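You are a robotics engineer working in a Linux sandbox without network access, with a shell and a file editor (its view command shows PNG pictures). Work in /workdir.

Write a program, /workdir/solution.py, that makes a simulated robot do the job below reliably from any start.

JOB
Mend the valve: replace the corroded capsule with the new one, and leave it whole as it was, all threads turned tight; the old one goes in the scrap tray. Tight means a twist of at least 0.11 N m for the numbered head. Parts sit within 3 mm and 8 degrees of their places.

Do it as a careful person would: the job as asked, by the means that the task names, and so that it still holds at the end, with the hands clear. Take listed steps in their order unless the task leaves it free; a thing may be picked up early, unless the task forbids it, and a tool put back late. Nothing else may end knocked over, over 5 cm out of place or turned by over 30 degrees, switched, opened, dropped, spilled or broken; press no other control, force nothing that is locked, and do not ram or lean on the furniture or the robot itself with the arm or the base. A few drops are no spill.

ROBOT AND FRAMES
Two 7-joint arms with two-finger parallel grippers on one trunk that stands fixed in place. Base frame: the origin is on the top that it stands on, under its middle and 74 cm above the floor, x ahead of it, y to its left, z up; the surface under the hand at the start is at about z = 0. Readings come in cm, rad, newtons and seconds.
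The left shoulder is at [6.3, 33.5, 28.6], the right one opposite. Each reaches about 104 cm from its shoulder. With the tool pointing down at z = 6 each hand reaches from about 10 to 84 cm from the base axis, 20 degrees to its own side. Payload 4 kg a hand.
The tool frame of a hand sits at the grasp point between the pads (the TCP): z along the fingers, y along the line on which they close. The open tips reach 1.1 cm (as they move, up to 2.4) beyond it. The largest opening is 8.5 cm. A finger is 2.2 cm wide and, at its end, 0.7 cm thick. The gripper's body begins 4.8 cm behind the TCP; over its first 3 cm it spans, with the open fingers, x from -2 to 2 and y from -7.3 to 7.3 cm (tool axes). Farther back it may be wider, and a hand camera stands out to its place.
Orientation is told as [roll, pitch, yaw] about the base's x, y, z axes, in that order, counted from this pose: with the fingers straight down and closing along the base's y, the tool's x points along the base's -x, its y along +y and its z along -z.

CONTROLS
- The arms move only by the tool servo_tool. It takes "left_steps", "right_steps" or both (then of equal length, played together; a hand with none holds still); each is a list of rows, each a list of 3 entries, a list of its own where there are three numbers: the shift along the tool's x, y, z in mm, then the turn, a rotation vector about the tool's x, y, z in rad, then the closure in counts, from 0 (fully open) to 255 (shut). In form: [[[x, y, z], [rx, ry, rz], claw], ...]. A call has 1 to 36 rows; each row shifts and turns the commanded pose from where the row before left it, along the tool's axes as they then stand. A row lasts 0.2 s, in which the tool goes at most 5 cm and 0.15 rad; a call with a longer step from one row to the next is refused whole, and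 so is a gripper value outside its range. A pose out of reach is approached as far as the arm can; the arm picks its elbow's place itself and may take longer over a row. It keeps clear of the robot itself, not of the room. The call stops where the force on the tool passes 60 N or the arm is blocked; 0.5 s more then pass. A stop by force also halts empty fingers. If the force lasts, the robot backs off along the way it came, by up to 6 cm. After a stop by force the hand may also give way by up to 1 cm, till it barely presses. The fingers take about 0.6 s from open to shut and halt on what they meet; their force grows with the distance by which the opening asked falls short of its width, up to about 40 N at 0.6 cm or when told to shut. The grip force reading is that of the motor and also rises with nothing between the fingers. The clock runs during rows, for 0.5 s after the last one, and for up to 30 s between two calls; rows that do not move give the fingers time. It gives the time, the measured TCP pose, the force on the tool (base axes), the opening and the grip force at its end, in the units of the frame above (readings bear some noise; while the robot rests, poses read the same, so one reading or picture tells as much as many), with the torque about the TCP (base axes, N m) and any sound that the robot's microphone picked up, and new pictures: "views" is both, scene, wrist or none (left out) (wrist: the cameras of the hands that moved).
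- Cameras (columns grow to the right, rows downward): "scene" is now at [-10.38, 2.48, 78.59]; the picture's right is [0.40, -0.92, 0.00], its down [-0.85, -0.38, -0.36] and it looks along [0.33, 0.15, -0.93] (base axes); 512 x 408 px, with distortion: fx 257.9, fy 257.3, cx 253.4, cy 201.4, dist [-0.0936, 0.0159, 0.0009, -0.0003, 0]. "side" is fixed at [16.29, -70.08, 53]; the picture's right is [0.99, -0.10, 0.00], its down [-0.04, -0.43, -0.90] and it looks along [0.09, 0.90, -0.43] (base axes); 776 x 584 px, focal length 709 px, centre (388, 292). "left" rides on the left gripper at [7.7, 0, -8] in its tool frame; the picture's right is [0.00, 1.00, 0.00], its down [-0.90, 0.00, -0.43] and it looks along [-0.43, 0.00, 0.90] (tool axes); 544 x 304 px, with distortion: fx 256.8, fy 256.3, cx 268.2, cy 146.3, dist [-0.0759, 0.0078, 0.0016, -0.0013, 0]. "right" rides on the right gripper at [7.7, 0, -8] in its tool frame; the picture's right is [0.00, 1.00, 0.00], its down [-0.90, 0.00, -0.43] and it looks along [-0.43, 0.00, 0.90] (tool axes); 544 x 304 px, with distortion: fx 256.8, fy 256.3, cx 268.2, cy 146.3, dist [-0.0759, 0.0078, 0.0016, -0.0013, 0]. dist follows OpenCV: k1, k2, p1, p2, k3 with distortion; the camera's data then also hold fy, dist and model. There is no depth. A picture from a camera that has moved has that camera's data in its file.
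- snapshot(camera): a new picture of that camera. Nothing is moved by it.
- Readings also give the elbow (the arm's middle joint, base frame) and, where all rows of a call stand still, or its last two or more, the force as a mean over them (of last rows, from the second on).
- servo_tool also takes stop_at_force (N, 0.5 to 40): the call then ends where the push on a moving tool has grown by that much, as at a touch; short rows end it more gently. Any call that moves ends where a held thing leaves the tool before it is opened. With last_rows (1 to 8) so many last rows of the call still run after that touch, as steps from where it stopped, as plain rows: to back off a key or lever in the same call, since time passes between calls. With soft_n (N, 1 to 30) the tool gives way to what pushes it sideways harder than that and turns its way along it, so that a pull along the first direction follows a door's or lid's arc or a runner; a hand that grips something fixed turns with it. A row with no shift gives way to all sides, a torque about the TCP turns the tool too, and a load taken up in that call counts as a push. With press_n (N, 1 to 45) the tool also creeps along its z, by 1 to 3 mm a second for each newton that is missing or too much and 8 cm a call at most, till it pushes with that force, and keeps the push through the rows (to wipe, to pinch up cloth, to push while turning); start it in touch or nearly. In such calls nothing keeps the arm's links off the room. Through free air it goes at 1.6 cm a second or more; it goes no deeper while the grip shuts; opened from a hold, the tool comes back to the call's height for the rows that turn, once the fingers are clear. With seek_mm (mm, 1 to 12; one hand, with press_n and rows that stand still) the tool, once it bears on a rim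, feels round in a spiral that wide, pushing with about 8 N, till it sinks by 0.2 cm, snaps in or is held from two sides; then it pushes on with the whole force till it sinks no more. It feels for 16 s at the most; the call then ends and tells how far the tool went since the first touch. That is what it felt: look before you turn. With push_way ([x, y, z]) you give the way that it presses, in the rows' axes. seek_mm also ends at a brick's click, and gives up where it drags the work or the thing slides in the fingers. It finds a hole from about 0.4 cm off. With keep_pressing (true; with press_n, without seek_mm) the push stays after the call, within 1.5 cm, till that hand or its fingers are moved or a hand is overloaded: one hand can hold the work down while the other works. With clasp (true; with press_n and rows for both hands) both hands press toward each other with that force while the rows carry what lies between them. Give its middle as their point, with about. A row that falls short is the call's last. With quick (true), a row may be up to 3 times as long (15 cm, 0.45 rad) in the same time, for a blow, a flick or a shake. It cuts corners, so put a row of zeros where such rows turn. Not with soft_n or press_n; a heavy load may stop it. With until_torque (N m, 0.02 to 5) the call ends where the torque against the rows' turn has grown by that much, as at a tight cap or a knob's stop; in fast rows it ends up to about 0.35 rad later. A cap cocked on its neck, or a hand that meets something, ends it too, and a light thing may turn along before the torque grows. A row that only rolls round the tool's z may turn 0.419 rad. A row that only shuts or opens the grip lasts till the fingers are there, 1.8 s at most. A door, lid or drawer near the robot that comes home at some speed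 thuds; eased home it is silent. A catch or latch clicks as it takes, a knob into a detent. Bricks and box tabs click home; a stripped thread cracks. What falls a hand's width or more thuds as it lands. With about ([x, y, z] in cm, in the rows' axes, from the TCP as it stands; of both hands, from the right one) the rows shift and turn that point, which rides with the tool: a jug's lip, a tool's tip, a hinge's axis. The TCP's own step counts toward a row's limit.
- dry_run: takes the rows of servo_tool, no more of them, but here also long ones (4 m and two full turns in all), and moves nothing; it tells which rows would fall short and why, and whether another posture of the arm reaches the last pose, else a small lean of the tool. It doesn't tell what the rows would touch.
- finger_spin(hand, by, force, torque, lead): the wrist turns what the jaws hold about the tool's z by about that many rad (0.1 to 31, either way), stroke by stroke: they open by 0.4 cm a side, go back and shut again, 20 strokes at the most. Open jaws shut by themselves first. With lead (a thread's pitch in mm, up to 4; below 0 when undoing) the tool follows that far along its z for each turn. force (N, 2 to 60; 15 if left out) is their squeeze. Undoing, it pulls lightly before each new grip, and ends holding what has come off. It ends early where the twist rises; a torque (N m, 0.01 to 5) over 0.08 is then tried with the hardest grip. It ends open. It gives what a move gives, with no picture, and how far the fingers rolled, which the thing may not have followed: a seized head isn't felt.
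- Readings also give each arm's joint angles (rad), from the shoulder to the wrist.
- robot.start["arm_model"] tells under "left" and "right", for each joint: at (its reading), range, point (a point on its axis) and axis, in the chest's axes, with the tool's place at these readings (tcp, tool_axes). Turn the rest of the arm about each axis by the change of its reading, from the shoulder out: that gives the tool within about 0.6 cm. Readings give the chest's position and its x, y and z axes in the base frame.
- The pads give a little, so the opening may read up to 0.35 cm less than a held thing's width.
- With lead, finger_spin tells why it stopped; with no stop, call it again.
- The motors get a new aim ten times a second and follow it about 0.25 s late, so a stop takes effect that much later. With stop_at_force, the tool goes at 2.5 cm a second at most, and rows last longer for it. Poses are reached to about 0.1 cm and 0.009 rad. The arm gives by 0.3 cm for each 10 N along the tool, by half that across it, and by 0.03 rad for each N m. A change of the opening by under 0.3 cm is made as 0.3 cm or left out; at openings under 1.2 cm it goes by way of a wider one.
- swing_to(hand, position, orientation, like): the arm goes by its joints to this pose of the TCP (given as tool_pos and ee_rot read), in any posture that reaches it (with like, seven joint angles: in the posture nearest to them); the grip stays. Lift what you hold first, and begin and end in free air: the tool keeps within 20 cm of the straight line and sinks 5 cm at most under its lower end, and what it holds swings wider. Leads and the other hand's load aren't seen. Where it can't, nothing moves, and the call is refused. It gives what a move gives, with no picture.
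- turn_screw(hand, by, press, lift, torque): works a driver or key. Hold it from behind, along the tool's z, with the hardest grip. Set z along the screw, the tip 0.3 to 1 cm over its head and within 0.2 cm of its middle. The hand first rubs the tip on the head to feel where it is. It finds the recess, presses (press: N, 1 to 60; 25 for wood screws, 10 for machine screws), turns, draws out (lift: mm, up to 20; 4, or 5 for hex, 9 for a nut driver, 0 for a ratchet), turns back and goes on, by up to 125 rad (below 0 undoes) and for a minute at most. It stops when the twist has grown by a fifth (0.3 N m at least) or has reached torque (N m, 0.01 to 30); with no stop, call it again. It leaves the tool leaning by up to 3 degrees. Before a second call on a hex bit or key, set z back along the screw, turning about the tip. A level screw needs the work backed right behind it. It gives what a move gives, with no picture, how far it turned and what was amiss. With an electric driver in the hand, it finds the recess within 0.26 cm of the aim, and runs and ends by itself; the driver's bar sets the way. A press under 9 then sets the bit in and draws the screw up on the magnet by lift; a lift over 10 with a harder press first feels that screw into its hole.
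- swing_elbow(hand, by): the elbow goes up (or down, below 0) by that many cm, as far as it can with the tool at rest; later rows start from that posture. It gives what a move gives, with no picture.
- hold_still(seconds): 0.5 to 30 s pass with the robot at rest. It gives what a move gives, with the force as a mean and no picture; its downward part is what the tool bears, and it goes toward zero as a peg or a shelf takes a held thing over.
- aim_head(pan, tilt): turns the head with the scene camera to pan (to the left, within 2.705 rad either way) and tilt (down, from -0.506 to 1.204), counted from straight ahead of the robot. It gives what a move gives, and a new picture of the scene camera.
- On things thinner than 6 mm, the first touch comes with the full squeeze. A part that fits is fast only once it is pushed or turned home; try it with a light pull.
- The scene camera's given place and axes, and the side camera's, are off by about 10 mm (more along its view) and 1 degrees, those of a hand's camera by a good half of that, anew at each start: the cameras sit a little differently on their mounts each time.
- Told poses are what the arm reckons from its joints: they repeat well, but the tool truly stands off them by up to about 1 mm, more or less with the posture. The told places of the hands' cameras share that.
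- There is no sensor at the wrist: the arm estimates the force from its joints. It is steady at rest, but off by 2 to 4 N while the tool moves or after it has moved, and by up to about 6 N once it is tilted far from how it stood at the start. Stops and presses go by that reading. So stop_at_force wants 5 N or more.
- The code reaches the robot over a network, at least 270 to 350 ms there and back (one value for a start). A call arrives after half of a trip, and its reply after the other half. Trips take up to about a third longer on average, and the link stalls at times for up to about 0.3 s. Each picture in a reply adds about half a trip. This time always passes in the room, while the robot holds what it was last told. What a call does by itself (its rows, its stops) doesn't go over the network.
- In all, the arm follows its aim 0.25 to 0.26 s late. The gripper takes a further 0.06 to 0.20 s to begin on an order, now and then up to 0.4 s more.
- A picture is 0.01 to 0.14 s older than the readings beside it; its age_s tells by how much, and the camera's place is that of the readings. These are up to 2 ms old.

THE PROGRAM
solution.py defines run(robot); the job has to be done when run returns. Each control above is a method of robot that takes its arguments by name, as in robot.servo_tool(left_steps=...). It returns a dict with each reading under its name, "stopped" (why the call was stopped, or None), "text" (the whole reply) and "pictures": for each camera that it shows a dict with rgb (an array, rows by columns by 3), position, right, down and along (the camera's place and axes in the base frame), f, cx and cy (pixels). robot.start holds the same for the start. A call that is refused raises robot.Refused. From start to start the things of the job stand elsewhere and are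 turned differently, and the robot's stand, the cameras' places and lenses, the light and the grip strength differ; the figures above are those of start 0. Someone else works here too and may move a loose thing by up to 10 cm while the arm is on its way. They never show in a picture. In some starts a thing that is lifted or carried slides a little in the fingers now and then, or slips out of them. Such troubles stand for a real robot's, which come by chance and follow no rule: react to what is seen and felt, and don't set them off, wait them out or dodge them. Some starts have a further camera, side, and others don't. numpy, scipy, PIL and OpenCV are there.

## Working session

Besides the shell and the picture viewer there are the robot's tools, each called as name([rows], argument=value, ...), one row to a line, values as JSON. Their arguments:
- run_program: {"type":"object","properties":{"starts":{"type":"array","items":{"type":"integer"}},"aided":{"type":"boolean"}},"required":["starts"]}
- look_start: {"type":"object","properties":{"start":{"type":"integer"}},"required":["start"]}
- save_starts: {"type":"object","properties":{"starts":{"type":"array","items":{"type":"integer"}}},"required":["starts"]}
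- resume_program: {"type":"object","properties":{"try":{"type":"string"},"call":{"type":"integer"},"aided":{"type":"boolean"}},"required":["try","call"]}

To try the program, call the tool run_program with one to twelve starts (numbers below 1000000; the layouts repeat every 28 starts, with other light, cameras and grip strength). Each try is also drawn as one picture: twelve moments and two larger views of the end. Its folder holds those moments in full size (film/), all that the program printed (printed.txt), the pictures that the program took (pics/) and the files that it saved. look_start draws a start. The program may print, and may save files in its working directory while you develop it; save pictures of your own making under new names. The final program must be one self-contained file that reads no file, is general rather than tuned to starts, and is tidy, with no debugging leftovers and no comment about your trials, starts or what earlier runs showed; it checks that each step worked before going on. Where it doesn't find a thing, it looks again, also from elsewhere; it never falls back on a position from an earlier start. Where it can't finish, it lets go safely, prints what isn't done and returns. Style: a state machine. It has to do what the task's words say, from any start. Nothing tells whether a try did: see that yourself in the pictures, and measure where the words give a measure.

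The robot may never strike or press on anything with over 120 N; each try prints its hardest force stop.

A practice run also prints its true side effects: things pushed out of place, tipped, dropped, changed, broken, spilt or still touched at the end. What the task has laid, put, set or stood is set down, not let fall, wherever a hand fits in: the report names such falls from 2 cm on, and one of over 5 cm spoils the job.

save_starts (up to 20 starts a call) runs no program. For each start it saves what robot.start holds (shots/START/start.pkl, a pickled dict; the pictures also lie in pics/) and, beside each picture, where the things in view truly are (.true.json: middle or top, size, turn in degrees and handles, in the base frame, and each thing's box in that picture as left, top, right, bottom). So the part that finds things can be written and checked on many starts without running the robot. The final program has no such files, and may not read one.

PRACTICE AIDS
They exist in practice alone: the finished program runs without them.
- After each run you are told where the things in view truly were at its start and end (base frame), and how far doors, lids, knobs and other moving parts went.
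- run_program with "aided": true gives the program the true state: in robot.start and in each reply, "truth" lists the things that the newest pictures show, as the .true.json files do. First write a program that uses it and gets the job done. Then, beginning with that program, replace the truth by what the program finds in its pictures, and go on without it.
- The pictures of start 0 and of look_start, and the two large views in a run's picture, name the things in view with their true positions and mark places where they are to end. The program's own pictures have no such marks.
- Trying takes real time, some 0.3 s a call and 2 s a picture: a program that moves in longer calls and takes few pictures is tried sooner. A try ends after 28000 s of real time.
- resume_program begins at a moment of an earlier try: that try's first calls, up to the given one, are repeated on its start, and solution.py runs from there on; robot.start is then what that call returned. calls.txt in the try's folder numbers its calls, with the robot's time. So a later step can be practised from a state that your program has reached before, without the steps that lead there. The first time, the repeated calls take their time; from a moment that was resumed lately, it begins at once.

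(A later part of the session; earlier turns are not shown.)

run_program(starts=[430,431,432,433,434,435,436,437,438], aided=false)

```text
start 430: the program ran to its end; ended at 761 s after 288 calls; force stops 0; side effects: none; picture: runs/042_start430/film.png
truly, at the start (base frame, cm): capsule middle [29.0, 6.9, 1.6], turned 43.0 degrees; numbered head middle [23.0, -1.0, 10.9], turned -90.0 degrees; tamper guard middle [23.0, -1.0, 10.8], turned -90.0 degrees; scrap top [21.1, -16.6, 0.4], turned -82.0 degrees; leaflet middle [50.1, -11.0, 13.3], turned -107.0 degrees; white lead plug middle [24.8, 15.6, 0.7], turned -180.0 degrees; black lead plug middle [29.6, 31.4, 0.7], turned 180.0 degrees; white lead middle [24.6, 27.0, 0.3]; yellow lead plug middle [20.0, 19.7, 0.7], turned 180.0 degrees; folded teal t-shirt middle [60.8, -50.0, 3.1], turned 1.0 degrees; folded blue t-shirt middle [60.5, -50.9, 1.0], turned -1.0 degrees; scrap tray middle [21.1, -16.6, 1.1], turned -82.0 degrees
truly, at the end (base frame, cm): capsule middle [23.0, -1.0, 10.4], turned 17.0 degrees; pressure cup middle [23.0, -1.0, 11.6], turned -91.0 degrees; numbered head middle [23.0, -1.0, 10.9], turned -94.0 degrees; tamper guard middle [23.0, -1.0, 10.8], turned -90.0 degrees; corroded capsule middle [21.0, -16.9, 2.0], turned -67.0 degrees; scrap top [21.1, -16.6, 0.4], turned -82.0 degrees; grey lead plug middle [24.8, 47.3, 0.7], turned 180.0 degrees
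The valve is mended, and the corroded capsule is in the scrap tray.

start 431: the program ran to its end; ended at 733 s after 288 calls; force stops 0; side effects: none; picture: runs/042_start431/film.png
truly, at the start (base frame, cm): capsule middle [14.2, -7.4, 1.6], turned -80.0 degrees; numbered head middle [23.0, 4.0, 10.9], turned -90.0 degrees; tamper guard middle [23.0, 4.0, 10.8], turned -90.0 degrees; scrap top [26.8, -9.3, 0.4], turned -70.0 degrees; leaflet middle [53.0, -3.9, 13.3], turned -98.0 degrees; white lead plug middle [24.8, 20.6, 0.7], turned -180.0 degrees; scrap tray middle [26.8, -9.3, 1.1], turned -70.0 degrees; yellow lead plug middle [20.0, 24.7, 0.7], turned -180.0 degrees; white lead middle [24.6, 32.0, 0.3]; black lead plug middle [29.6, 36.4, 0.7], turned -180.0 degrees
truly, at the end (base frame, cm): capsule middle [23.0, 4.1, 10.4], turned -53.0 degrees; numbered head middle [23.0, 4.0, 10.9], turned -91.0 degrees; tamper guard middle [23.0, 4.0, 10.8], turned -90.0 degrees; corroded capsule middle [26.7, -9.3, 2.0], turned -71.0 degrees; scrap top [26.8, -9.3, 0.4], turned -70.0 degrees; grey lead plug middle [24.8, 52.3, 0.7], turned -180.0 degrees; white lead plug middle [24.8, 43.5, 0.7], turned 0.0 degrees
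The valve is mended, and the corroded capsule is in the scrap tray.

start 432: the program ran to its end; ended at 806 s after 308 calls; force stops 0; side effects: none; picture: runs/042_start432/film.png
truly, at the start (base frame, cm): capsule middle [16.3, 17.4, 1.6], turned 17.0 degrees; numbered head middle [23.0, 9.0, 10.9], turned -90.0 degrees; tamper guard middle [23.0, 9.0, 10.8], turned -90.0 degrees; scrap top [27.3, -6.5, 0.4], turned -104.0 degrees; leaflet middle [56.5, 1.4, 13.3], turned -80.0 degrees; black lead plug middle [29.6, 41.4, 0.7], turned 180.0 degrees; scrap tray middle [27.3, -6.5, 1.1], turned -104.0 degrees; white lead plug middle [24.8, 48.5, 0.7], turned 0.0 degrees; white lead middle [24.6, 37.0, 0.3]; grey lead plug middle [24.8, 57.3, 0.7], turned 180.0 degrees; white lead plug middle [24.8, 25.6, 0.7], turned -180.0 degrees; yellow lead plug middle [20.0, 29.7, 0.7], turned 180.0 degrees
truly, at the end (base frame, cm): capsule middle [23.0, 9.0, 10.4], turned -28.0 degrees; numbered head middle [23.0, 9.0, 10.9], turned -139.0 degrees; tamper guard middle [23.0, 9.0, 10.8], turned -89.0 degrees; corroded capsule middle [27.4, -6.6, 2.0], turned -119.0 degrees; scrap top [27.3, -6.5, 0.4], turned -104.0 degrees; grey lead plug middle [24.8, 57.3, 0.7], turned 180.0 degrees; white lead plug middle [24.8, 48.5, 0.7], turned 0.0 degrees; black lead plug middle [29.6, 41.4, 0.7], turned 180.0 degrees
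The valve is mended, and the corroded capsule is in the scrap tray.

start 433: the program ran to its end; ended at 868 s after 336 calls; force stops 0; side effects: none; picture: runs/042_start433/film.png
truly, at the start (base frame, cm): capsule middle [18.0, 6.0, 1.6], turned 136.0 degrees; numbered head middle [23.0, -1.0, 10.9], turned -90.0 degrees; tamper guard middle [23.0, -1.0, 10.8], turned -90.0 degrees; scrap top [33.2, -11.8, 0.4], turned -123.0 degrees; leaflet middle [58.3, -1.2, 13.3], turned -98.0 degrees; white lead plug middle [24.8, 15.6, 0.7], turned -180.0 degrees; black lead plug middle [29.6, 31.4, 0.7], turned 180.0 degrees; scrap tray middle [33.2, -11.8, 1.1], turned -123.0 degrees; white lead middle [24.6, 27.0, 0.3]; yellow lead plug middle [20.0, 19.7, 0.7], turned 180.0 degrees; white lead plug middle [24.8, 38.5, 0.7], turned 0.0 degrees
truly, at the end (base frame, cm): capsule middle [23.0, -1.1, 10.4], turned -120.0 degrees; numbered head middle [23.0, -1.0, 10.9], turned -88.0 degrees; tamper guard middle [23.0, -1.0, 10.8], turned -91.0 degrees; corroded capsule middle [33.3, -11.9, 2.0], turned -97.0 degrees; scrap top [33.2, -11.9, 0.4], turned -123.0 degrees; grey lead plug middle [24.8, 47.3, 0.7], turned 180.0 degrees
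The valve is mended, and the corroded capsule is in the scrap tray.

start 434: the program ran to its end; ended at 775 s after 296 calls; force stops 0; side effects: none; picture: runs/042_start434/film.png
truly, at the start (base frame, cm): capsule middle [24.8, 9.9, 1.6], turned -32.0 degrees; numbered head middle [23.0, -1.0, 10.9], turned -90.0 degrees; tamper guard middle [23.0, -1.0, 10.8], turned -90.0 degrees; scrap top [27.0, -14.1, 0.4], turned -73.0 degrees; leaflet middle [57.7, -13.1, 13.3], turned -79.0 degrees; scrap tray middle [27.0, -14.1, 1.1], turned -73.0 degrees; white lead plug middle [24.8, 15.6, 0.7], turned -180.0 degrees; yellow lead plug middle [20.0, 19.7, 0.7], turned 180.0 degrees; white lead middle [24.6, 27.0, 0.3]; black lead plug middle [29.6, 31.4, 0.7], turned 180.0 degrees
truly, at the end (base frame, cm): numbered head middle [23.0, -1.0, 10.9], turned -91.0 degrees; tamper guard middle [23.0, -1.0, 10.8], turned -90.0 degrees; corroded capsule middle [27.0, -14.2, 2.0], turned -120.0 degrees; scrap top [27.0, -14.1, 0.4], turned -73.0 degrees; grey lead plug middle [24.8, 47.3, 0.7], turned 180.0 degrees
The valve is mended, and the corroded capsule is in the scrap tray.

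start 435: the program ran to its end; ended at 724 s after 288 calls; force stops 0; side effects: none; picture: runs/042_start435/film.png
truly, at the start (base frame, cm): capsule middle [15.1, 1.3, 1.6], turned 0.0 degrees; numbered head middle [23.0, 9.0, 10.9], turned -90.0 degrees; tamper guard middle [23.0, 9.0, 10.8], turned -90.0 degrees; scrap top [28.2, -2.2, 0.4], turned -84.0 degrees; leaflet middle [54.8, -1.7, 13.3], turned -99.0 degrees; scrap tray middle [28.2, -2.2, 1.1], turned -84.0 degrees; white lead plug middle [24.8, 25.6, 0.7], turned -180.0 degrees; yellow lead plug middle [20.0, 29.7, 0.7], turned 180.0 degrees; white lead middle [24.6, 37.0, 0.3]; black lead plug middle [29.6, 41.4, 0.7], turned 180.0 degrees
truly, at the end (base frame, cm): capsule middle [23.0, 9.1, 10.4], turned 119.0 degrees; numbered head middle [23.0, 9.0, 10.9], turned -90.0 degrees; tamper guard middle [23.0, 9.0, 10.8], turned -92.0 degrees; corroded capsule middle [28.4, -2.2, 2.0], turned -126.0 degrees; scrap top [28.2, -2.2, 0.4], turned -84.0 degrees; grey lead plug middle [24.8, 57.3, 0.7], turned 180.0 degrees; white lead plug middle [24.8, 48.5, 0.7], turned 0.0 degrees; black lead plug middle [29.6, 41.4, 0.7], turned 180.0 degrees
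The valve is mended, and the corroded capsule is in the scrap tray.

start 436: the program ran to its end; ended at 745 s after 297 calls; force stops 0; side effects: none; picture: runs/042_start436/film.png
truly, at the start (base frame, cm): capsule middle [42.4, 6.3, 1.6], turned -12.0 degrees; numbered head middle [23.0, 9.0, 10.9], turned -90.0 degrees; tamper guard middle [23.0, 9.0, 10.8], turned -90.0 degrees; scrap top [22.7, -7.2, 0.4], turned -96.0 degrees; leaflet middle [61.2, 17.7, 13.3], turned -90.0 degrees; scrap tray middle [22.7, -7.2, 1.1], turned -96.0 degrees; black lead plug middle [29.6, 41.4, 0.7], turned 180.0 degrees; white lead middle [24.6, 37.0, 0.3]; white lead plug middle [24.8, 48.5, 0.7], turned 0.0 degrees
truly, at the end (base frame, cm): capsule middle [23.1, 9.0, 10.4], turned -37.0 degrees; numbered head middle [23.0, 9.0, 10.9], turned -91.0 degrees; tamper guard middle [23.0, 9.0, 10.8], turned -90.0 degrees; corroded capsule middle [22.8, -7.2, 2.0], turned -112.0 degrees; scrap top [22.7, -7.2, 0.4], turned -96.0 degrees; grey lead plug middle [24.8, 57.3, 0.7], turned 180.0 degrees; white lead plug middle [24.8, 48.5, 0.7], turned 0.0 degrees; black lead plug middle [29.6, 41.4, 0.7], turned 180.0 degrees
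The valve is mended, and the corroded capsule is in the scrap tray.

start 437: the program ran to its end; ended at 765 s after 289 calls; force stops 0; side effects: none; picture: runs/042_start437/film.png
truly, at the start (base frame, cm): capsule middle [29.4, 5.1, 1.6], turned -5.0 degrees; numbered head middle [23.0, -1.0, 10.9], turned -90.0 degrees; tamper guard middle [23.0, -1.0, 10.8], turned -90.0 degrees; scrap top [20.1, -13.0, 0.4], turned -76.0 degrees; leaflet middle [53.0, -7.2, 13.3], turned -76.0 degrees; white lead plug middle [24.8, 15.6, 0.7], turned -180.0 degrees; scrap tray middle [20.1, -13.0, 1.1], turned -76.0 degrees; yellow lead plug middle [20.0, 19.7, 0.7], turned 180.0 degrees
truly, at the end (base frame, cm): capsule middle [23.1, -1.0, 10.4], turned -179.0 degrees; numbered head middle [23.0, -1.0, 10.9], turned -91.0 degrees; tamper guard middle [23.0, -1.0, 10.8], turned -90.0 degrees; corroded capsule middle [20.3, -12.8, 2.0], turned -65.0 degrees; scrap top [20.1, -13.0, 0.4], turned -76.0 degrees; grey lead plug middle [24.8, 47.3, 0.7], turned 180.0 degrees
The valve is mended, and the corroded capsule is in the scrap tray.

start 438: the program ran to its end; ended at 760 s after 303 calls; force stops 0; side effects: none; picture: runs/042_start438/film.png
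truly, at the start (base frame, cm): capsule middle [8.2, 9.6, 1.6], turned -132.0 degrees; numbered head middle [23.0, 9.0, 10.9], turned -90.0 degrees; tamper guard middle [23.0, 9.0, 10.8], turned -90.0 degrees; scrap top [29.1, -3.5, 0.4], turned -105.0 degrees; leaflet middle [62.5, 3.9, 13.3], turned -90.0 degrees; black lead plug middle [29.6, 41.4, 0.7], turned 180.0 degrees; white lead plug middle [24.8, 48.5, 0.7], turned 0.0 degrees; white lead middle [24.6, 37.0, 0.3]; scrap tray middle [29.1, -3.5, 1.1], turned -105.0 degrees; grey lead plug middle [24.8, 57.3, 0.7], turned 180.0 degrees; white lead plug middle [24.8, 25.6, 0.7], turned -180.0 degrees; yellow lead plug middle [20.0, 29.7, 0.7], turned 180.0 degrees
truly, at the end (base frame, cm): capsule middle [23.0, 9.0, 10.4], turned -98.0 degrees; numbered head middle [23.0, 9.0, 10.9], turned -89.0 degrees; tamper guard middle [23.0, 9.0, 10.8], turned -90.0 degrees; corroded capsule middle [29.3, -3.6, 2.0], turned -118.0 degrees; scrap top [29.1, -3.5, 0.4], turned -105.0 degrees; grey lead plug middle [24.8, 57.3, 0.7], turned 180.0 degrees; white lead plug middle [24.8, 48.5, 0.7], turned 0.0 degrees; black lead plug middle [29.6, 41.4, 0.7], turned 180.0 degrees
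The valve is mended, and the corroded capsule is in the scrap tray.
```

```bash
cd /workdir && cat > dev/sheet.py <<'E'
import cv2, numpy as np, glob, os, sys
run, first = sys.argv[1], int(sys.argv[2])
fs = [f for f in sorted(glob.glob(f'/workdir/runs/{run}/pics/*.png')) if 'scene' not in f and 'side' not in f][first:]
ims = []
for f in fs:
    im = cv2.resize(cv2.imread(f), (256, 143)); cv2.putText(im, os.path.basename(f)[:-4], (3, 13), 0, 0.45, (255, 0, 0), 1); ims.append(im)
while len(ims) % 6: ims.append(np.zeros_like(ims[0]))
cv2.imwrite(f'/workdir/v/sheet_{run}.png', np.vstack([np.hstack(ims[i:i+6]) for i in range(0, len(ims), 6)]))
E
python dev/sheet.py 042_start434 24; python dev/sheet.py 042_start432 20
```

```text
(no output)
```

View /workdir/v/sheet_042_start434.png

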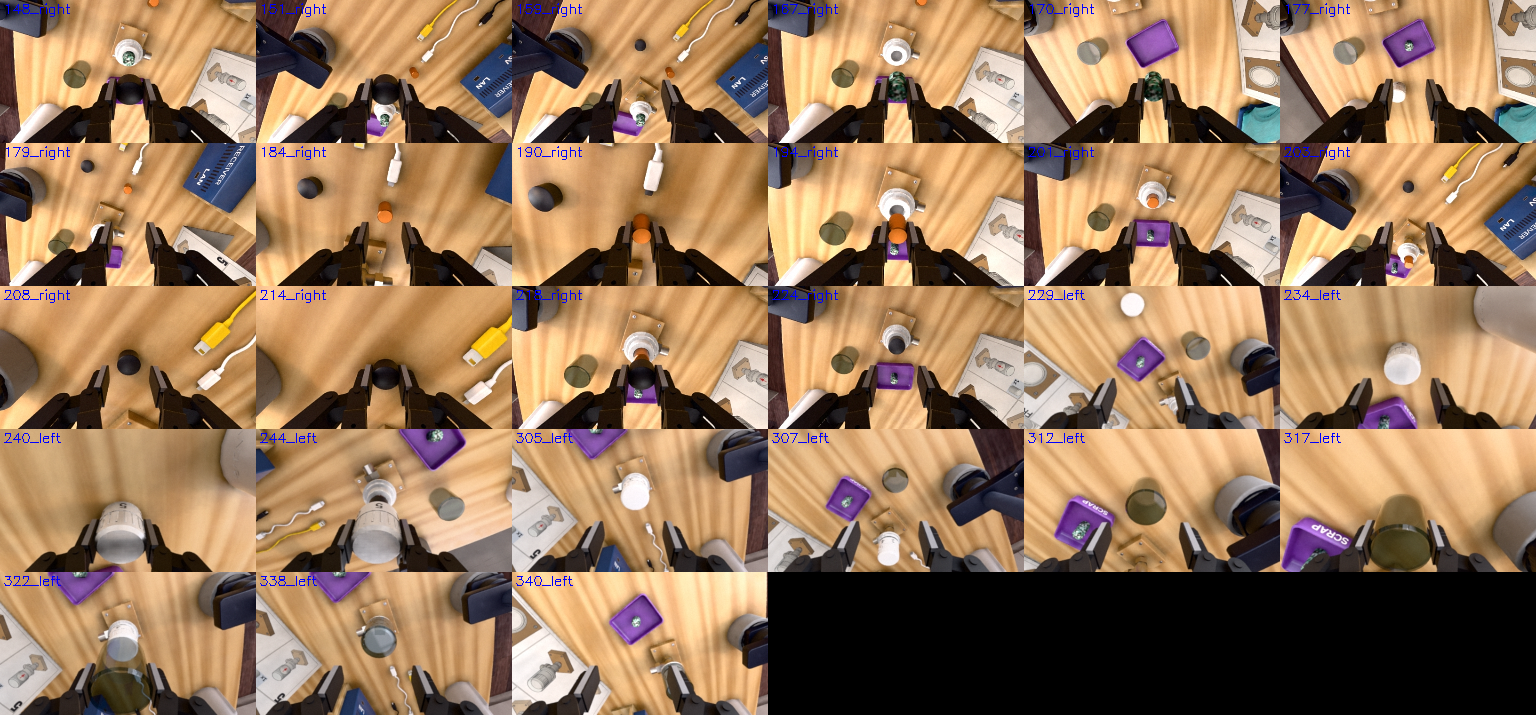

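run_program(starts=[439,440,441,442,443,444,445,446,447], aided=false)

```text
start 439: the program ran to its end; ended at 823 s after 309 calls; force stops 0; side effects: none; picture: runs/043_start439/film.png
truly, at the start (base frame, cm): capsule middle [18.7, 3.0, 1.6], turned 128.0 degrees; numbered head middle [23.0, -6.0, 10.9], turned -90.0 degrees; tamper guard middle [23.0, -6.0, 10.8], turned -90.0 degrees; scrap top [13.5, -14.2, 0.4], turned -145.0 degrees; leaflet middle [51.2, -15.2, 13.3], turned -90.0 degrees; folded teal t-shirt middle [60.8, -55.0, 3.1], turned 1.0 degrees; folded blue t-shirt middle [60.5, -55.9, 1.0], turned -1.0 degrees
truly, at the end (base frame, cm): capsule middle [23.0, -6.0, 10.4], turned 38.0 degrees; numbered head middle [23.0, -6.0, 10.9], turned -84.0 degrees; tamper guard middle [23.0, -6.0, 10.8], turned -91.0 degrees; corroded capsule middle [13.5, -14.1, 2.0], turned -117.0 degrees; scrap top [13.5, -14.2, 0.4], turned -145.0 degrees; grey lead plug middle [24.8, 42.3, 0.7], turned 180.0 degrees
The valve is mended, and the corroded capsule is in the scrap tray.

start 440: the program ran to its end; ended at 742 s after 291 calls; force stops 0; side effects: none; picture: runs/043_start440/film.png
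truly, at the start (base frame, cm): capsule middle [21.6, 11.6, 1.6], turned -174.0 degrees; numbered head middle [23.0, 4.0, 10.9], turned -90.0 degrees; tamper guard middle [23.0, 4.0, 10.8], turned -90.0 degrees; scrap top [18.4, -5.0, 0.4], turned 62.0 degrees; leaflet middle [52.4, -4.8, 13.3], turned -89.0 degrees; white lead plug middle [24.8, 20.6, 0.7], turned -180.0 degrees; scrap tray middle [18.4, -5.0, 1.1], turned 62.0 degrees; black lead plug middle [29.6, 36.4, 0.7], turned -180.0 degrees; white lead middle [24.6, 32.0, 0.3]; yellow lead plug middle [20.0, 24.7, 0.7], turned -180.0 degrees; white lead plug middle [24.8, 43.5, 0.7], turned 0.0 degrees
truly, at the end (base frame, cm): capsule middle [23.0, 4.0, 10.4], turned -168.0 degrees; numbered head middle [23.0, 4.0, 10.9], turned -92.0 degrees; tamper guard middle [23.0, 4.0, 10.8], turned -88.0 degrees; corroded capsule middle [18.5, -5.0, 2.0], turned 179.0 degrees; scrap top [18.4, -5.0, 0.4], turned 62.0 degrees; grey lead plug middle [24.8, 52.3, 0.7], turned -180.0 degrees; white lead plug middle [24.8, 43.5, 0.7], turned 0.0 degrees
The valve is mended, and the corroded capsule is in the scrap tray.

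start 441: the program ran to its end; ended at 931 s after 373 calls; force stops 0; side effects: none; picture: runs/043_start441/film.png
truly, at the start (base frame, cm): capsule middle [31.9, 5.4, 1.6], turned -48.0 degrees; numbered head middle [23.0, -11.0, 10.9], turned -90.0 degrees; tamper guard middle [23.0, -11.0, 10.8], turned -90.0 degrees; scrap top [37.9, -14.6, 0.4], turned 148.0 degrees; leaflet middle [59.1, -9.8, 13.3], turned -99.0 degrees; scrap tray middle [37.9, -14.6, 1.1], turned 148.0 degrees; white lead plug middle [24.8, 5.6, 0.7], turned -180.0 degrees; black lead plug middle [29.6, 21.4, 0.7], turned 180.0 degrees
truly, at the end (base frame, cm): capsule middle [23.0, -11.1, 10.4], turned -13.0 degrees; numbered head middle [23.0, -11.0, 10.9], turned -90.0 degrees; tamper guard middle [23.0, -11.0, 10.8], turned -90.0 degrees; corroded capsule middle [37.8, -14.4, 2.0], turned -151.0 degrees; scrap top [37.9, -14.6, 0.4], turned 148.0 degrees
The valve is mended, and the corroded capsule is in the scrap tray.

start 442: the program ran to its end; ended at 780 s after 291 calls; force stops 0; side effects: none; picture: runs/043_start442/film.png
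truly, at the start (base frame, cm): capsule middle [36.4, 1.4, 1.6], turned -149.0 degrees; numbered head middle [23.0, 4.0, 10.9], turned -90.0 degrees; tamper guard middle [23.0, 4.0, 10.8], turned -90.0 degrees; scrap top [24.2, -10.8, 0.4], turned -65.0 degrees; leaflet middle [53.5, -4.7, 13.3], turned -101.0 degrees; white lead plug middle [24.8, 20.6, 0.7], turned -180.0 degrees; black lead plug middle [29.6, 36.4, 0.7], turned -180.0 degrees; scrap tray middle [24.2, -10.8, 1.1], turned -65.0 degrees; white lead middle [24.6, 32.0, 0.3]; yellow lead plug middle [20.0, 24.7, 0.7], turned -180.0 degrees; white lead plug middle [24.8, 43.5, 0.7], turned 0.0 degrees
truly, at the end (base frame, cm): capsule middle [23.0, 4.1, 10.4], turned -167.0 degrees; numbered head middle [23.0, 4.0, 10.9], turned -93.0 degrees; tamper guard middle [23.0, 4.0, 10.8], turned -90.0 degrees; corroded capsule middle [24.1, -10.8, 2.0], turned -81.0 degrees; scrap top [24.2, -10.8, 0.4], turned -65.0 degrees; grey lead plug middle [24.8, 52.3, 0.7], turned -180.0 degrees; white lead plug middle [24.8, 43.5, 0.7], turned 0.0 degrees
The valve is mended, and the corroded capsule is in the scrap tray.

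start 443: the program ran to its end; ended at 852 s after 325 calls; force stops 0; side effects: none; picture: runs/043_start443/film.png
truly, at the start (base frame, cm): capsule middle [5.1, -7.3, 1.6], turned 136.0 degrees; numbered head middle [23.0, -1.0, 10.9], turned -90.0 degrees; tamper guard middle [23.0, -1.0, 10.8], turned -90.0 degrees; scrap top [21.5, -16.0, 0.4], turned -120.0 degrees; scrap tray middle [21.5, -16.0, 1.1], turned -120.0 degrees; white lead plug middle [24.8, 15.6, 0.7], turned -180.0 degrees; leaflet middle [59.2, -9.1, 13.3], turned -93.0 degrees; yellow lead plug middle [20.0, 19.7, 0.7], turned 180.0 degrees
truly, at the end (base frame, cm): capsule middle [23.1, -1.0, 10.4], turned 84.0 degrees; numbered head middle [23.0, -1.0, 10.9], turned -91.0 degrees; tamper guard middle [23.0, -1.0, 10.8], turned -94.0 degrees; corroded capsule middle [21.6, -15.9, 2.0], turned -106.0 degrees; scrap top [21.5, -16.1, 0.4], turned -120.0 degrees; grey lead plug middle [24.8, 47.3, 0.7], turned 180.0 degrees
The valve is mended, and the corroded capsule is in the scrap tray.

start 444: the program ran to its end; ended at 814 s after 314 calls; force stops 0; side effects: none; picture: runs/043_start444/film.png
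truly, at the start (base frame, cm): capsule middle [41.4, 3.1, 1.6], turned -104.0 degrees; numbered head middle [23.0, 4.0, 10.9], turned -90.0 degrees; tamper guard middle [23.0, 4.0, 10.8], turned -90.0 degrees; scrap top [20.6, -10.7, 0.4], turned -72.0 degrees; leaflet middle [54.4, -5.3, 13.3], turned -92.0 degrees; scrap tray middle [20.6, -10.7, 1.1], turned -72.0 degrees; white lead plug middle [24.8, 20.6, 0.7], turned -180.0 degrees; yellow lead plug middle [20.0, 24.7, 0.7], turned 180.0 degrees
truly, at the end (base frame, cm): capsule middle [23.0, 4.1, 10.4], turned -154.0 degrees; numbered head middle [23.0, 4.0, 10.9], turned -91.0 degrees; tamper guard middle [23.0, 4.0, 10.8], turned -90.0 degrees; corroded capsule middle [20.6, -10.7, 2.0], turned -99.0 degrees; scrap top [20.6, -10.7, 0.4], turned -72.0 degrees; grey lead plug middle [24.8, 52.3, 0.7], turned 180.0 degrees; white lead plug middle [24.8, 43.5, 0.7], turned 0.0 degrees
The valve is mended, and the corroded capsule is in the scrap tray.

start 445: the program ran to its end; ended at 739 s after 284 calls; force stops 0; side effects: none; picture: runs/043_start445/film.png
truly, at the start (base frame, cm): capsule middle [13.7, -9.4, 1.6], turned 103.0 degrees; numbered head middle [23.0, -11.0, 10.9], turned -90.0 degrees; tamper guard middle [23.0, -11.0, 10.8], turned -90.0 degrees; scrap top [29.8, -24.2, 0.4], turned -114.0 degrees; leaflet middle [56.7, -15.3, 13.3], turned -101.0 degrees; folded teal t-shirt middle [60.8, -60.0, 3.1], turned 1.0 degrees; folded blue t-shirt middle [60.5, -60.9, 1.0], turned -1.0 degrees; scrap tray middle [29.8, -24.2, 1.1], turned -114.0 degrees
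truly, at the end (base frame, cm): capsule middle [23.0, -11.0, 10.4], turned 160.0 degrees; numbered head middle [23.0, -11.0, 10.9], turned -90.0 degrees; tamper guard middle [23.0, -11.0, 10.8], turned -83.0 degrees; corroded capsule middle [29.9, -24.3, 2.0], turned -89.0 degrees; scrap top [29.8, -24.3, 0.4], turned -114.0 degrees
The valve is mended, and the corroded capsule is in the scrap tray.

start 446: the program ran to its end; ended at 770 s after 296 calls; force stops 0; side effects: none; picture: runs/043_start446/film.png
truly, at the start (base frame, cm): capsule middle [34.9, 11.9, 1.6], turned 171.0 degrees; numbered head middle [23.0, 9.0, 10.9], turned -90.0 degrees; tamper guard middle [23.0, 9.0, 10.8], turned -90.0 degrees; scrap top [24.4, -2.2, 0.4], turned 94.0 degrees; leaflet middle [56.9, 10.7, 13.3], turned -106.0 degrees; scrap tray middle [24.4, -2.2, 1.1], turned 94.0 degrees; black lead plug middle [29.6, 41.4, 0.7], turned 180.0 degrees; white lead plug middle [24.8, 25.6, 0.7], turned -180.0 degrees
truly, at the end (base frame, cm): capsule middle [23.0, 9.1, 10.4], turned 134.0 degrees; numbered head middle [23.0, 9.0, 10.9], turned -90.0 degrees; tamper guard middle [23.0, 9.0, 10.8], turned -90.0 degrees; corroded capsule middle [24.2, -2.3, 2.0], turned -65.0 degrees; scrap top [24.4, -2.2, 0.4], turned 94.0 degrees; grey lead plug middle [24.8, 57.3, 0.7], turned 180.0 degrees; white lead plug middle [24.8, 48.5, 0.7], turned 0.0 degrees; black lead plug middle [29.6, 41.4, 0.7], turned 180.0 degrees
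The valve is mended, and the corroded capsule is in the scrap tray.

start 447: the program ran to its end; ended at 759 s after 288 calls; force stops 0; side effects: none; picture: runs/043_start447/film.png
truly, at the start (base frame, cm): capsule middle [8.4, -19.1, 1.6], turned -177.0 degrees; numbered head middle [23.0, -11.0, 10.9], turned -90.0 degrees; tamper guard middle [23.0, -11.0, 10.8], turned -90.0 degrees; scrap top [21.4, -24.8, 0.4], turned -59.0 degrees; folded teal t-shirt middle [60.8, -60.0, 3.1], turned 1.0 degrees; folded blue t-shirt middle [60.5, -60.9, 1.0], turned -1.0 degrees; leaflet middle [62.2, -16.9, 13.3], turned -89.0 degrees; white lead plug middle [24.8, 5.6, 0.7], turned -180.0 degrees
truly, at the end (base frame, cm): capsule middle [22.9, -11.0, 10.4], turned -147.0 degrees; numbered head middle [23.0, -11.0, 10.9], turned -91.0 degrees; tamper guard middle [23.0, -11.0, 10.8], turned -90.0 degrees; corroded capsule middle [21.4, -24.7, 2.0], turned -38.0 degrees; scrap top [21.4, -24.9, 0.4], turned -59.0 degrees
The valve is mended, and the corroded capsule is in the scrap tray.
```

```bash
cd /workdir && cmp final.py solution.py && cmp solution.py runs/043_start447/solution.py && echo same
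```

```text
same
```

run_program(starts=[420,421,422,423,424,425,426,427,428,429], aided=false)

```text
start 420: the program ran to its end; ended at 761 s after 304 calls; force stops 0; side effects: none; picture: runs/044_start420/film.png
truly, at the start (base frame, cm): capsule middle [31.3, 9.0, 1.6], turned -56.0 degrees; numbered head middle [23.0, 9.0, 10.9], turned -90.0 degrees; tamper guard middle [23.0, 9.0, 10.8], turned -90.0 degrees; scrap top [18.2, -3.4, 0.4], turned -100.0 degrees; leaflet middle [56.0, -2.5, 13.3], turned -77.0 degrees; black lead plug middle [29.6, 41.4, 0.7], turned 180.0 degrees; white lead middle [24.6, 37.0, 0.3]; white lead plug middle [24.8, 25.6, 0.7], turned -180.0 degrees; scrap tray middle [18.2, -3.4, 1.1], turned -100.0 degrees; white lead plug middle [24.8, 48.5, 0.7], turned 0.0 degrees; yellow lead plug middle [20.0, 29.7, 0.7], turned 180.0 degrees
truly, at the end (base frame, cm): capsule middle [23.0, 9.0, 10.4], turned 80.0 degrees; numbered head middle [23.0, 9.0, 10.9], turned -90.0 degrees; tamper guard middle [23.0, 9.0, 10.8], turned -91.0 degrees; corroded capsule middle [18.2, -3.4, 2.0], turned -101.0 degrees; scrap top [18.2, -3.4, 0.4], turned -100.0 degrees; grey lead plug middle [24.8, 57.3, 0.7], turned 180.0 degrees; white lead plug middle [24.8, 48.5, 0.7], turned 0.0 degrees; black lead plug middle [29.6, 41.4, 0.7], turned 180.0 degrees
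The valve is mended, and the corroded capsule is in the scrap tray.

start 421: the program ran to its end; ended at 762 s after 297 calls; force stops 0; side effects: none; picture: runs/044_start421/film.png
truly, at the start (base frame, cm): capsule middle [36.3, -7.0, 1.6], turned -63.0 degrees; numbered head middle [23.0, -6.0, 10.9], turned -90.0 degrees; tamper guard middle [23.0, -6.0, 10.8], turned -90.0 degrees; scrap top [26.3, -20.0, 0.4], turned -62.0 degrees; leaflet middle [54.0, -12.2, 13.3], turned -80.0 degrees; scrap tray middle [26.3, -20.0, 1.1], turned -62.0 degrees
truly, at the end (base frame, cm): capsule middle [23.0, -6.1, 10.4], turned -36.0 degrees; numbered head middle [23.0, -6.0, 10.9], turned -95.0 degrees; tamper guard middle [23.0, -6.0, 10.8], turned -86.0 degrees; corroded capsule middle [26.4, -19.9, 2.0], turned -47.0 degrees; scrap top [26.3, -20.0, 0.4], turned -62.0 degrees; grey lead plug middle [24.8, 42.3, 0.7], turned -180.0 degrees
The valve is mended, and the corroded capsule is in the scrap tray.

start 422: the program ran to its end; ended at 788 s after 312 calls; force stops 0; side effects: none; picture: runs/044_start422/film.png
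truly, at the start (base frame, cm): capsule middle [32.1, -21.7, 1.6], turned -125.0 degrees; numbered head middle [23.0, -11.0, 10.9], turned -90.0 degrees; tamper guard middle [23.0, -11.0, 10.8], turned -90.0 degrees; scrap top [11.1, -13.2, 0.4], turned 45.0 degrees; leaflet middle [61.4, -5.7, 13.3], turned -90.0 degrees; white lead plug middle [24.8, 5.6, 0.7], turned -180.0 degrees; folded teal t-shirt middle [60.8, -60.0, 3.1], turned 1.0 degrees
truly, at the end (base frame, cm): capsule middle [23.0, -11.0, 10.4], turned -130.0 degrees; numbered head middle [23.0, -11.0, 10.9], turned -89.0 degrees; tamper guard middle [23.0, -11.0, 10.8], turned -90.0 degrees; corroded capsule middle [11.1, -13.0, 2.0], turned -93.0 degrees; scrap top [11.1, -13.2, 0.4], turned 45.0 degrees
The valve is mended, and the corroded capsule is in the scrap tray.

start 423: the program ran to its end; ended at 813 s after 312 calls; force stops 0; side effects: none; picture: runs/044_start423/film.png
truly, at the start (base frame, cm): capsule middle [15.5, 10.9, 1.6], turned 171.0 degrees; numbered head middle [23.0, 9.0, 10.9], turned -90.0 degrees; tamper guard middle [23.0, 9.0, 10.8], turned -90.0 degrees; scrap top [24.8, -5.5, 0.4], turned -78.0 degrees; leaflet middle [53.4, 1.2, 13.3], turned -89.0 degrees; black lead plug middle [29.6, 41.4, 0.7], turned -180.0 degrees; white lead middle [24.6, 37.0, 0.3]; white lead plug middle [24.8, 25.6, 0.7], turned -180.0 degrees; white lead plug middle [24.8, 48.5, 0.7], turned 0.0 degrees; yellow lead plug middle [20.0, 29.7, 0.7], turned -180.0 degrees; scrap tray middle [24.8, -5.5, 1.1], turned -78.0 degrees; grey lead plug middle [24.8, 57.3, 0.7], turned -180.0 degrees
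truly, at the end (base frame, cm): capsule middle [22.9, 9.0, 10.4], turned 126.0 degrees; numbered head middle [23.0, 9.0, 10.9], turned -89.0 degrees; tamper guard middle [23.0, 9.0, 10.8], turned -87.0 degrees; corroded capsule middle [24.6, -5.6, 2.0], turned -90.0 degrees; scrap top [24.8, -5.5, 0.4], turned -78.0 degrees; grey lead plug middle [24.8, 57.3, 0.7], turned -180.0 degrees; white lead plug middle [24.8, 48.5, 0.7], turned 0.0 degrees; black lead plug middle [29.6, 41.4, 0.7], turned -180.0 degrees
The valve is mended, and the corroded capsule is in the scrap tray.

start 424: the program ran to its end; ended at 1099 s after 484 calls; force stops 0; side effects: none; picture: runs/044_start424/film.png
truly, at the start (base frame, cm): capsule middle [3.4, 15.9, 1.6], turned 107.0 degrees; numbered head middle [23.0, 9.0, 10.9], turned -90.0 degrees; tamper guard middle [23.0, 9.0, 10.8], turned -90.0 degrees; scrap top [18.1, -1.6, 0.4], turned -115.0 degrees; leaflet middle [51.5, 1.4, 13.3], turned -91.0 degrees; scrap tray middle [18.1, -1.6, 1.1], turned -115.0 degrees; black lead plug middle [29.6, 41.4, 0.7], turned 180.0 degrees; white lead middle [24.6, 37.0, 0.3]; white lead plug middle [24.8, 25.6, 0.7], turned -180.0 degrees; white lead plug middle [24.8, 48.5, 0.7], turned 0.0 degrees; yellow lead plug middle [20.0, 29.7, 0.7], turned 180.0 degrees
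truly, at the end (base frame, cm): numbered head middle [23.0, 9.0, 10.9], turned -64.0 degrees; tamper guard middle [23.0, 9.0, 10.8], turned -90.0 degrees; corroded capsule middle [18.0, -1.7, 2.0], turned -100.0 degrees; scrap top [18.1, -1.6, 0.4], turned -115.0 degrees; grey lead plug middle [24.8, 57.3, 0.7], turned 180.0 degrees; white lead plug middle [24.8, 48.5, 0.7], turned 0.0 degrees; black lead plug middle [29.6, 41.4, 0.7], turned 180.0 degrees
The valve is mended, and the corroded capsule is in the scrap tray.

start 425: the program ran to its end; ended at 720 s after 292 calls; force stops 0; side effects: none; picture: runs/044_start425/film.png
truly, at the start (base frame, cm): capsule middle [8.3, 12.2, 1.6], turned 175.0 degrees; numbered head middle [23.0, 4.0, 10.9], turned -90.0 degrees; tamper guard middle [23.0, 4.0, 10.8], turned -90.0 degrees; scrap top [21.0, -6.9, 0.4], turned 99.0 degrees; leaflet middle [58.2, -1.4, 13.3], turned -83.0 degrees; white lead plug middle [24.8, 20.6, 0.7], turned -180.0 degrees; yellow lead plug middle [20.0, 24.7, 0.7], turned 180.0 degrees; white lead middle [24.6, 32.0, 0.3]; scrap tray middle [21.0, -6.9, 1.1], turned 99.0 degrees; black lead plug middle [29.6, 36.4, 0.7], turned 180.0 degrees
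truly, at the end (base frame, cm): capsule middle [23.0, 4.0, 10.4], turned 143.0 degrees; numbered head middle [23.0, 4.0, 10.9], turned -92.0 degrees; tamper guard middle [23.0, 4.0, 10.8], turned -90.0 degrees; corroded capsule middle [20.9, -7.0, 2.0], turned -84.0 degrees; scrap top [21.0, -6.9, 0.4], turned 99.0 degrees; grey lead plug middle [24.8, 52.3, 0.7], turned 180.0 degrees; white lead plug middle [24.8, 43.5, 0.7], turned 0.0 degrees
The valve is mended, and the corroded capsule is in the scrap tray.

start 426: the program ran to its end; ended at 784 s after 299 calls; force stops 0; side effects: none; picture: runs/044_start426/film.png
truly, at the start (base frame, cm): capsule middle [14.1, 5.9, 1.6], turned -123.0 degrees; numbered head middle [23.0, -1.0, 10.9], turned -90.0 degrees; tamper guard middle [23.0, -1.0, 10.8], turned -90.0 degrees; scrap top [34.5, -7.9, 0.4], turned -99.0 degrees; leaflet middle [55.4, -10.7, 13.3], turned -92.0 degrees; scrap tray middle [34.5, -7.9, 1.1], turned -99.0 degrees; white lead plug middle [24.8, 15.6, 0.7], turned -180.0 degrees; folded teal t-shirt middle [60.8, -50.0, 3.1], turned 1.0 degrees; folded blue t-shirt middle [60.5, -50.9, 1.0], turned -1.0 degrees; yellow lead plug middle [20.0, 19.7, 0.7], turned 180.0 degrees; white lead middle [24.6, 27.0, 0.3]; black lead plug middle [29.6, 31.4, 0.7], turned 180.0 degrees
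truly, at the end (base frame, cm): capsule middle [23.0, -1.0, 10.4], turned -147.0 degrees; numbered head middle [23.0, -1.0, 10.9], turned -90.0 degrees; tamper guard middle [23.0, -1.0, 10.8], turned -90.0 degrees; corroded capsule middle [34.3, -8.0, 2.0], turned -83.0 degrees; scrap top [34.5, -7.9, 0.4], turned -99.0 degrees; grey lead plug middle [24.8, 47.3, 0.7], turned 180.0 degrees
The valve is mended, and the corroded capsule is in the scrap tray.

start 427: the program ran to its end; ended at 715 s after 287 calls; force stops 0; side effects: none; picture: runs/044_start427/film.png
truly, at the start (base frame, cm): capsule middle [6.8, 7.7, 1.6], turned 59.0 degrees; numbered head middle [23.0, 9.0, 10.9], turned -90.0 degrees; tamper guard middle [23.0, 9.0, 10.8], turned -90.0 degrees; scrap top [30.5, -2.0, 0.4], turned -124.0 degrees; leaflet middle [52.9, -2.2, 13.3], turned -84.0 degrees; scrap tray middle [30.5, -2.0, 1.1], turned -124.0 degrees; black lead plug middle [29.6, 41.4, 0.7], turned 180.0 degrees; white lead plug middle [24.8, 25.6, 0.7], turned -180.0 degrees; white lead middle [24.6, 37.0, 0.3]
truly, at the end (base frame, cm): capsule middle [23.0, 9.1, 10.4], turned 72.0 degrees; numbered head middle [23.0, 9.0, 10.9], turned -90.0 degrees; tamper guard middle [23.0, 9.0, 10.8], turned -90.0 degrees; corroded capsule middle [30.9, -2.1, 2.0], turned -106.0 degrees; scrap top [30.5, -2.0, 0.4], turned -124.0 degrees; grey lead plug middle [24.8, 57.3, 0.7], turned 180.0 degrees; white lead plug middle [24.8, 48.5, 0.7], turned 0.0 degrees; black lead plug middle [29.6, 41.4, 0.7], turned 180.0 degrees
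The valve is mended, and the corroded capsule is in the scrap tray.

start 428: the program ran to its end; ended at 793 s after 306 calls; force stops 0; side effects: none; picture: runs/044_start428/film.png
truly, at the start (base frame, cm): capsule middle [22.1, 8.7, 1.6], turned 53.0 degrees; numbered head middle [23.0, -1.0, 10.9], turned -90.0 degrees; tamper guard middle [23.0, -1.0, 10.8], turned -90.0 degrees; scrap top [16.7, -14.0, 0.4], turned -81.0 degrees; leaflet middle [57.0, -8.4, 13.3], turned -84.0 degrees; white lead plug middle [24.8, 15.6, 0.7], turned -180.0 degrees; yellow lead plug middle [20.0, 19.7, 0.7], turned -180.0 degrees; white lead middle [24.6, 27.0, 0.3]; black lead plug middle [29.6, 31.4, 0.7], turned -180.0 degrees; scrap tray middle [16.7, -14.0, 1.1], turned -81.0 degrees
truly, at the end (base frame, cm): capsule middle [23.1, -1.0, 10.4], turned -124.0 degrees; numbered head middle [23.0, -1.0, 10.9], turned -91.0 degrees; tamper guard middle [23.0, -1.0, 10.8], turned -90.0 degrees; corroded capsule middle [16.6, -13.8, 2.0], turned -71.0 degrees; scrap top [16.7, -14.0, 0.4], turned -81.0 degrees; grey lead plug middle [24.8, 47.3, 0.7], turned -180.0 degrees
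The valve is mended, and the corroded capsule is in the scrap tray.

start 429: the program ran to its end; ended at 751 s after 291 calls; force stops 0; side effects: none; picture: runs/044_start429/film.png
truly, at the start (base frame, cm): capsule middle [32.9, 18.0, 1.6], turned -135.0 degrees; numbered head middle [18.4, 5.7, 10.9], turned 135.0 degrees; tamper guard middle [18.4, 5.7, 10.8], turned 135.0 degrees; scrap top [14.2, -5.5, 0.4], turned 73.0 degrees; yellow lead plug middle [35.2, -6.9, 0.7], turned 45.0 degrees; white lead plug middle [28.8, -7.3, 0.7], turned 45.0 degrees; white lead middle [37.0, -15.3, 0.3]; black lead plug middle [36.6, -21.9, 0.7], turned 45.0 degrees; white lead plug middle [45.1, -23.6, 0.7], turned -135.0 degrees
truly, at the end (base frame, cm): capsule middle [18.4, 5.7, 10.4], turned -126.0 degrees; numbered head middle [18.4, 5.7, 10.9], turned 134.0 degrees; tamper guard middle [18.4, 5.7, 10.8], turned 134.0 degrees; corroded capsule middle [14.2, -5.5, 2.0], turned 44.0 degrees; scrap top [14.2, -5.5, 0.4], turned 73.0 degrees
The valve is mended, and the corroded capsule is in the scrap tray.
```

```bash
cd /workdir && cmp solution.py final.py && echo same && python dev/sheet.py 044_start424 20; ls v | tail -20
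```

```text
same
a.png
b.png
g314.png
m.png
m1.png
m2.png
m314.png
old.png
scene0.png
scene12.png
scene24.png
sheet_042_start432.png
sheet_042_start434.png
sheet_044_start424.png
side0.png
side12.png
side24.png
```

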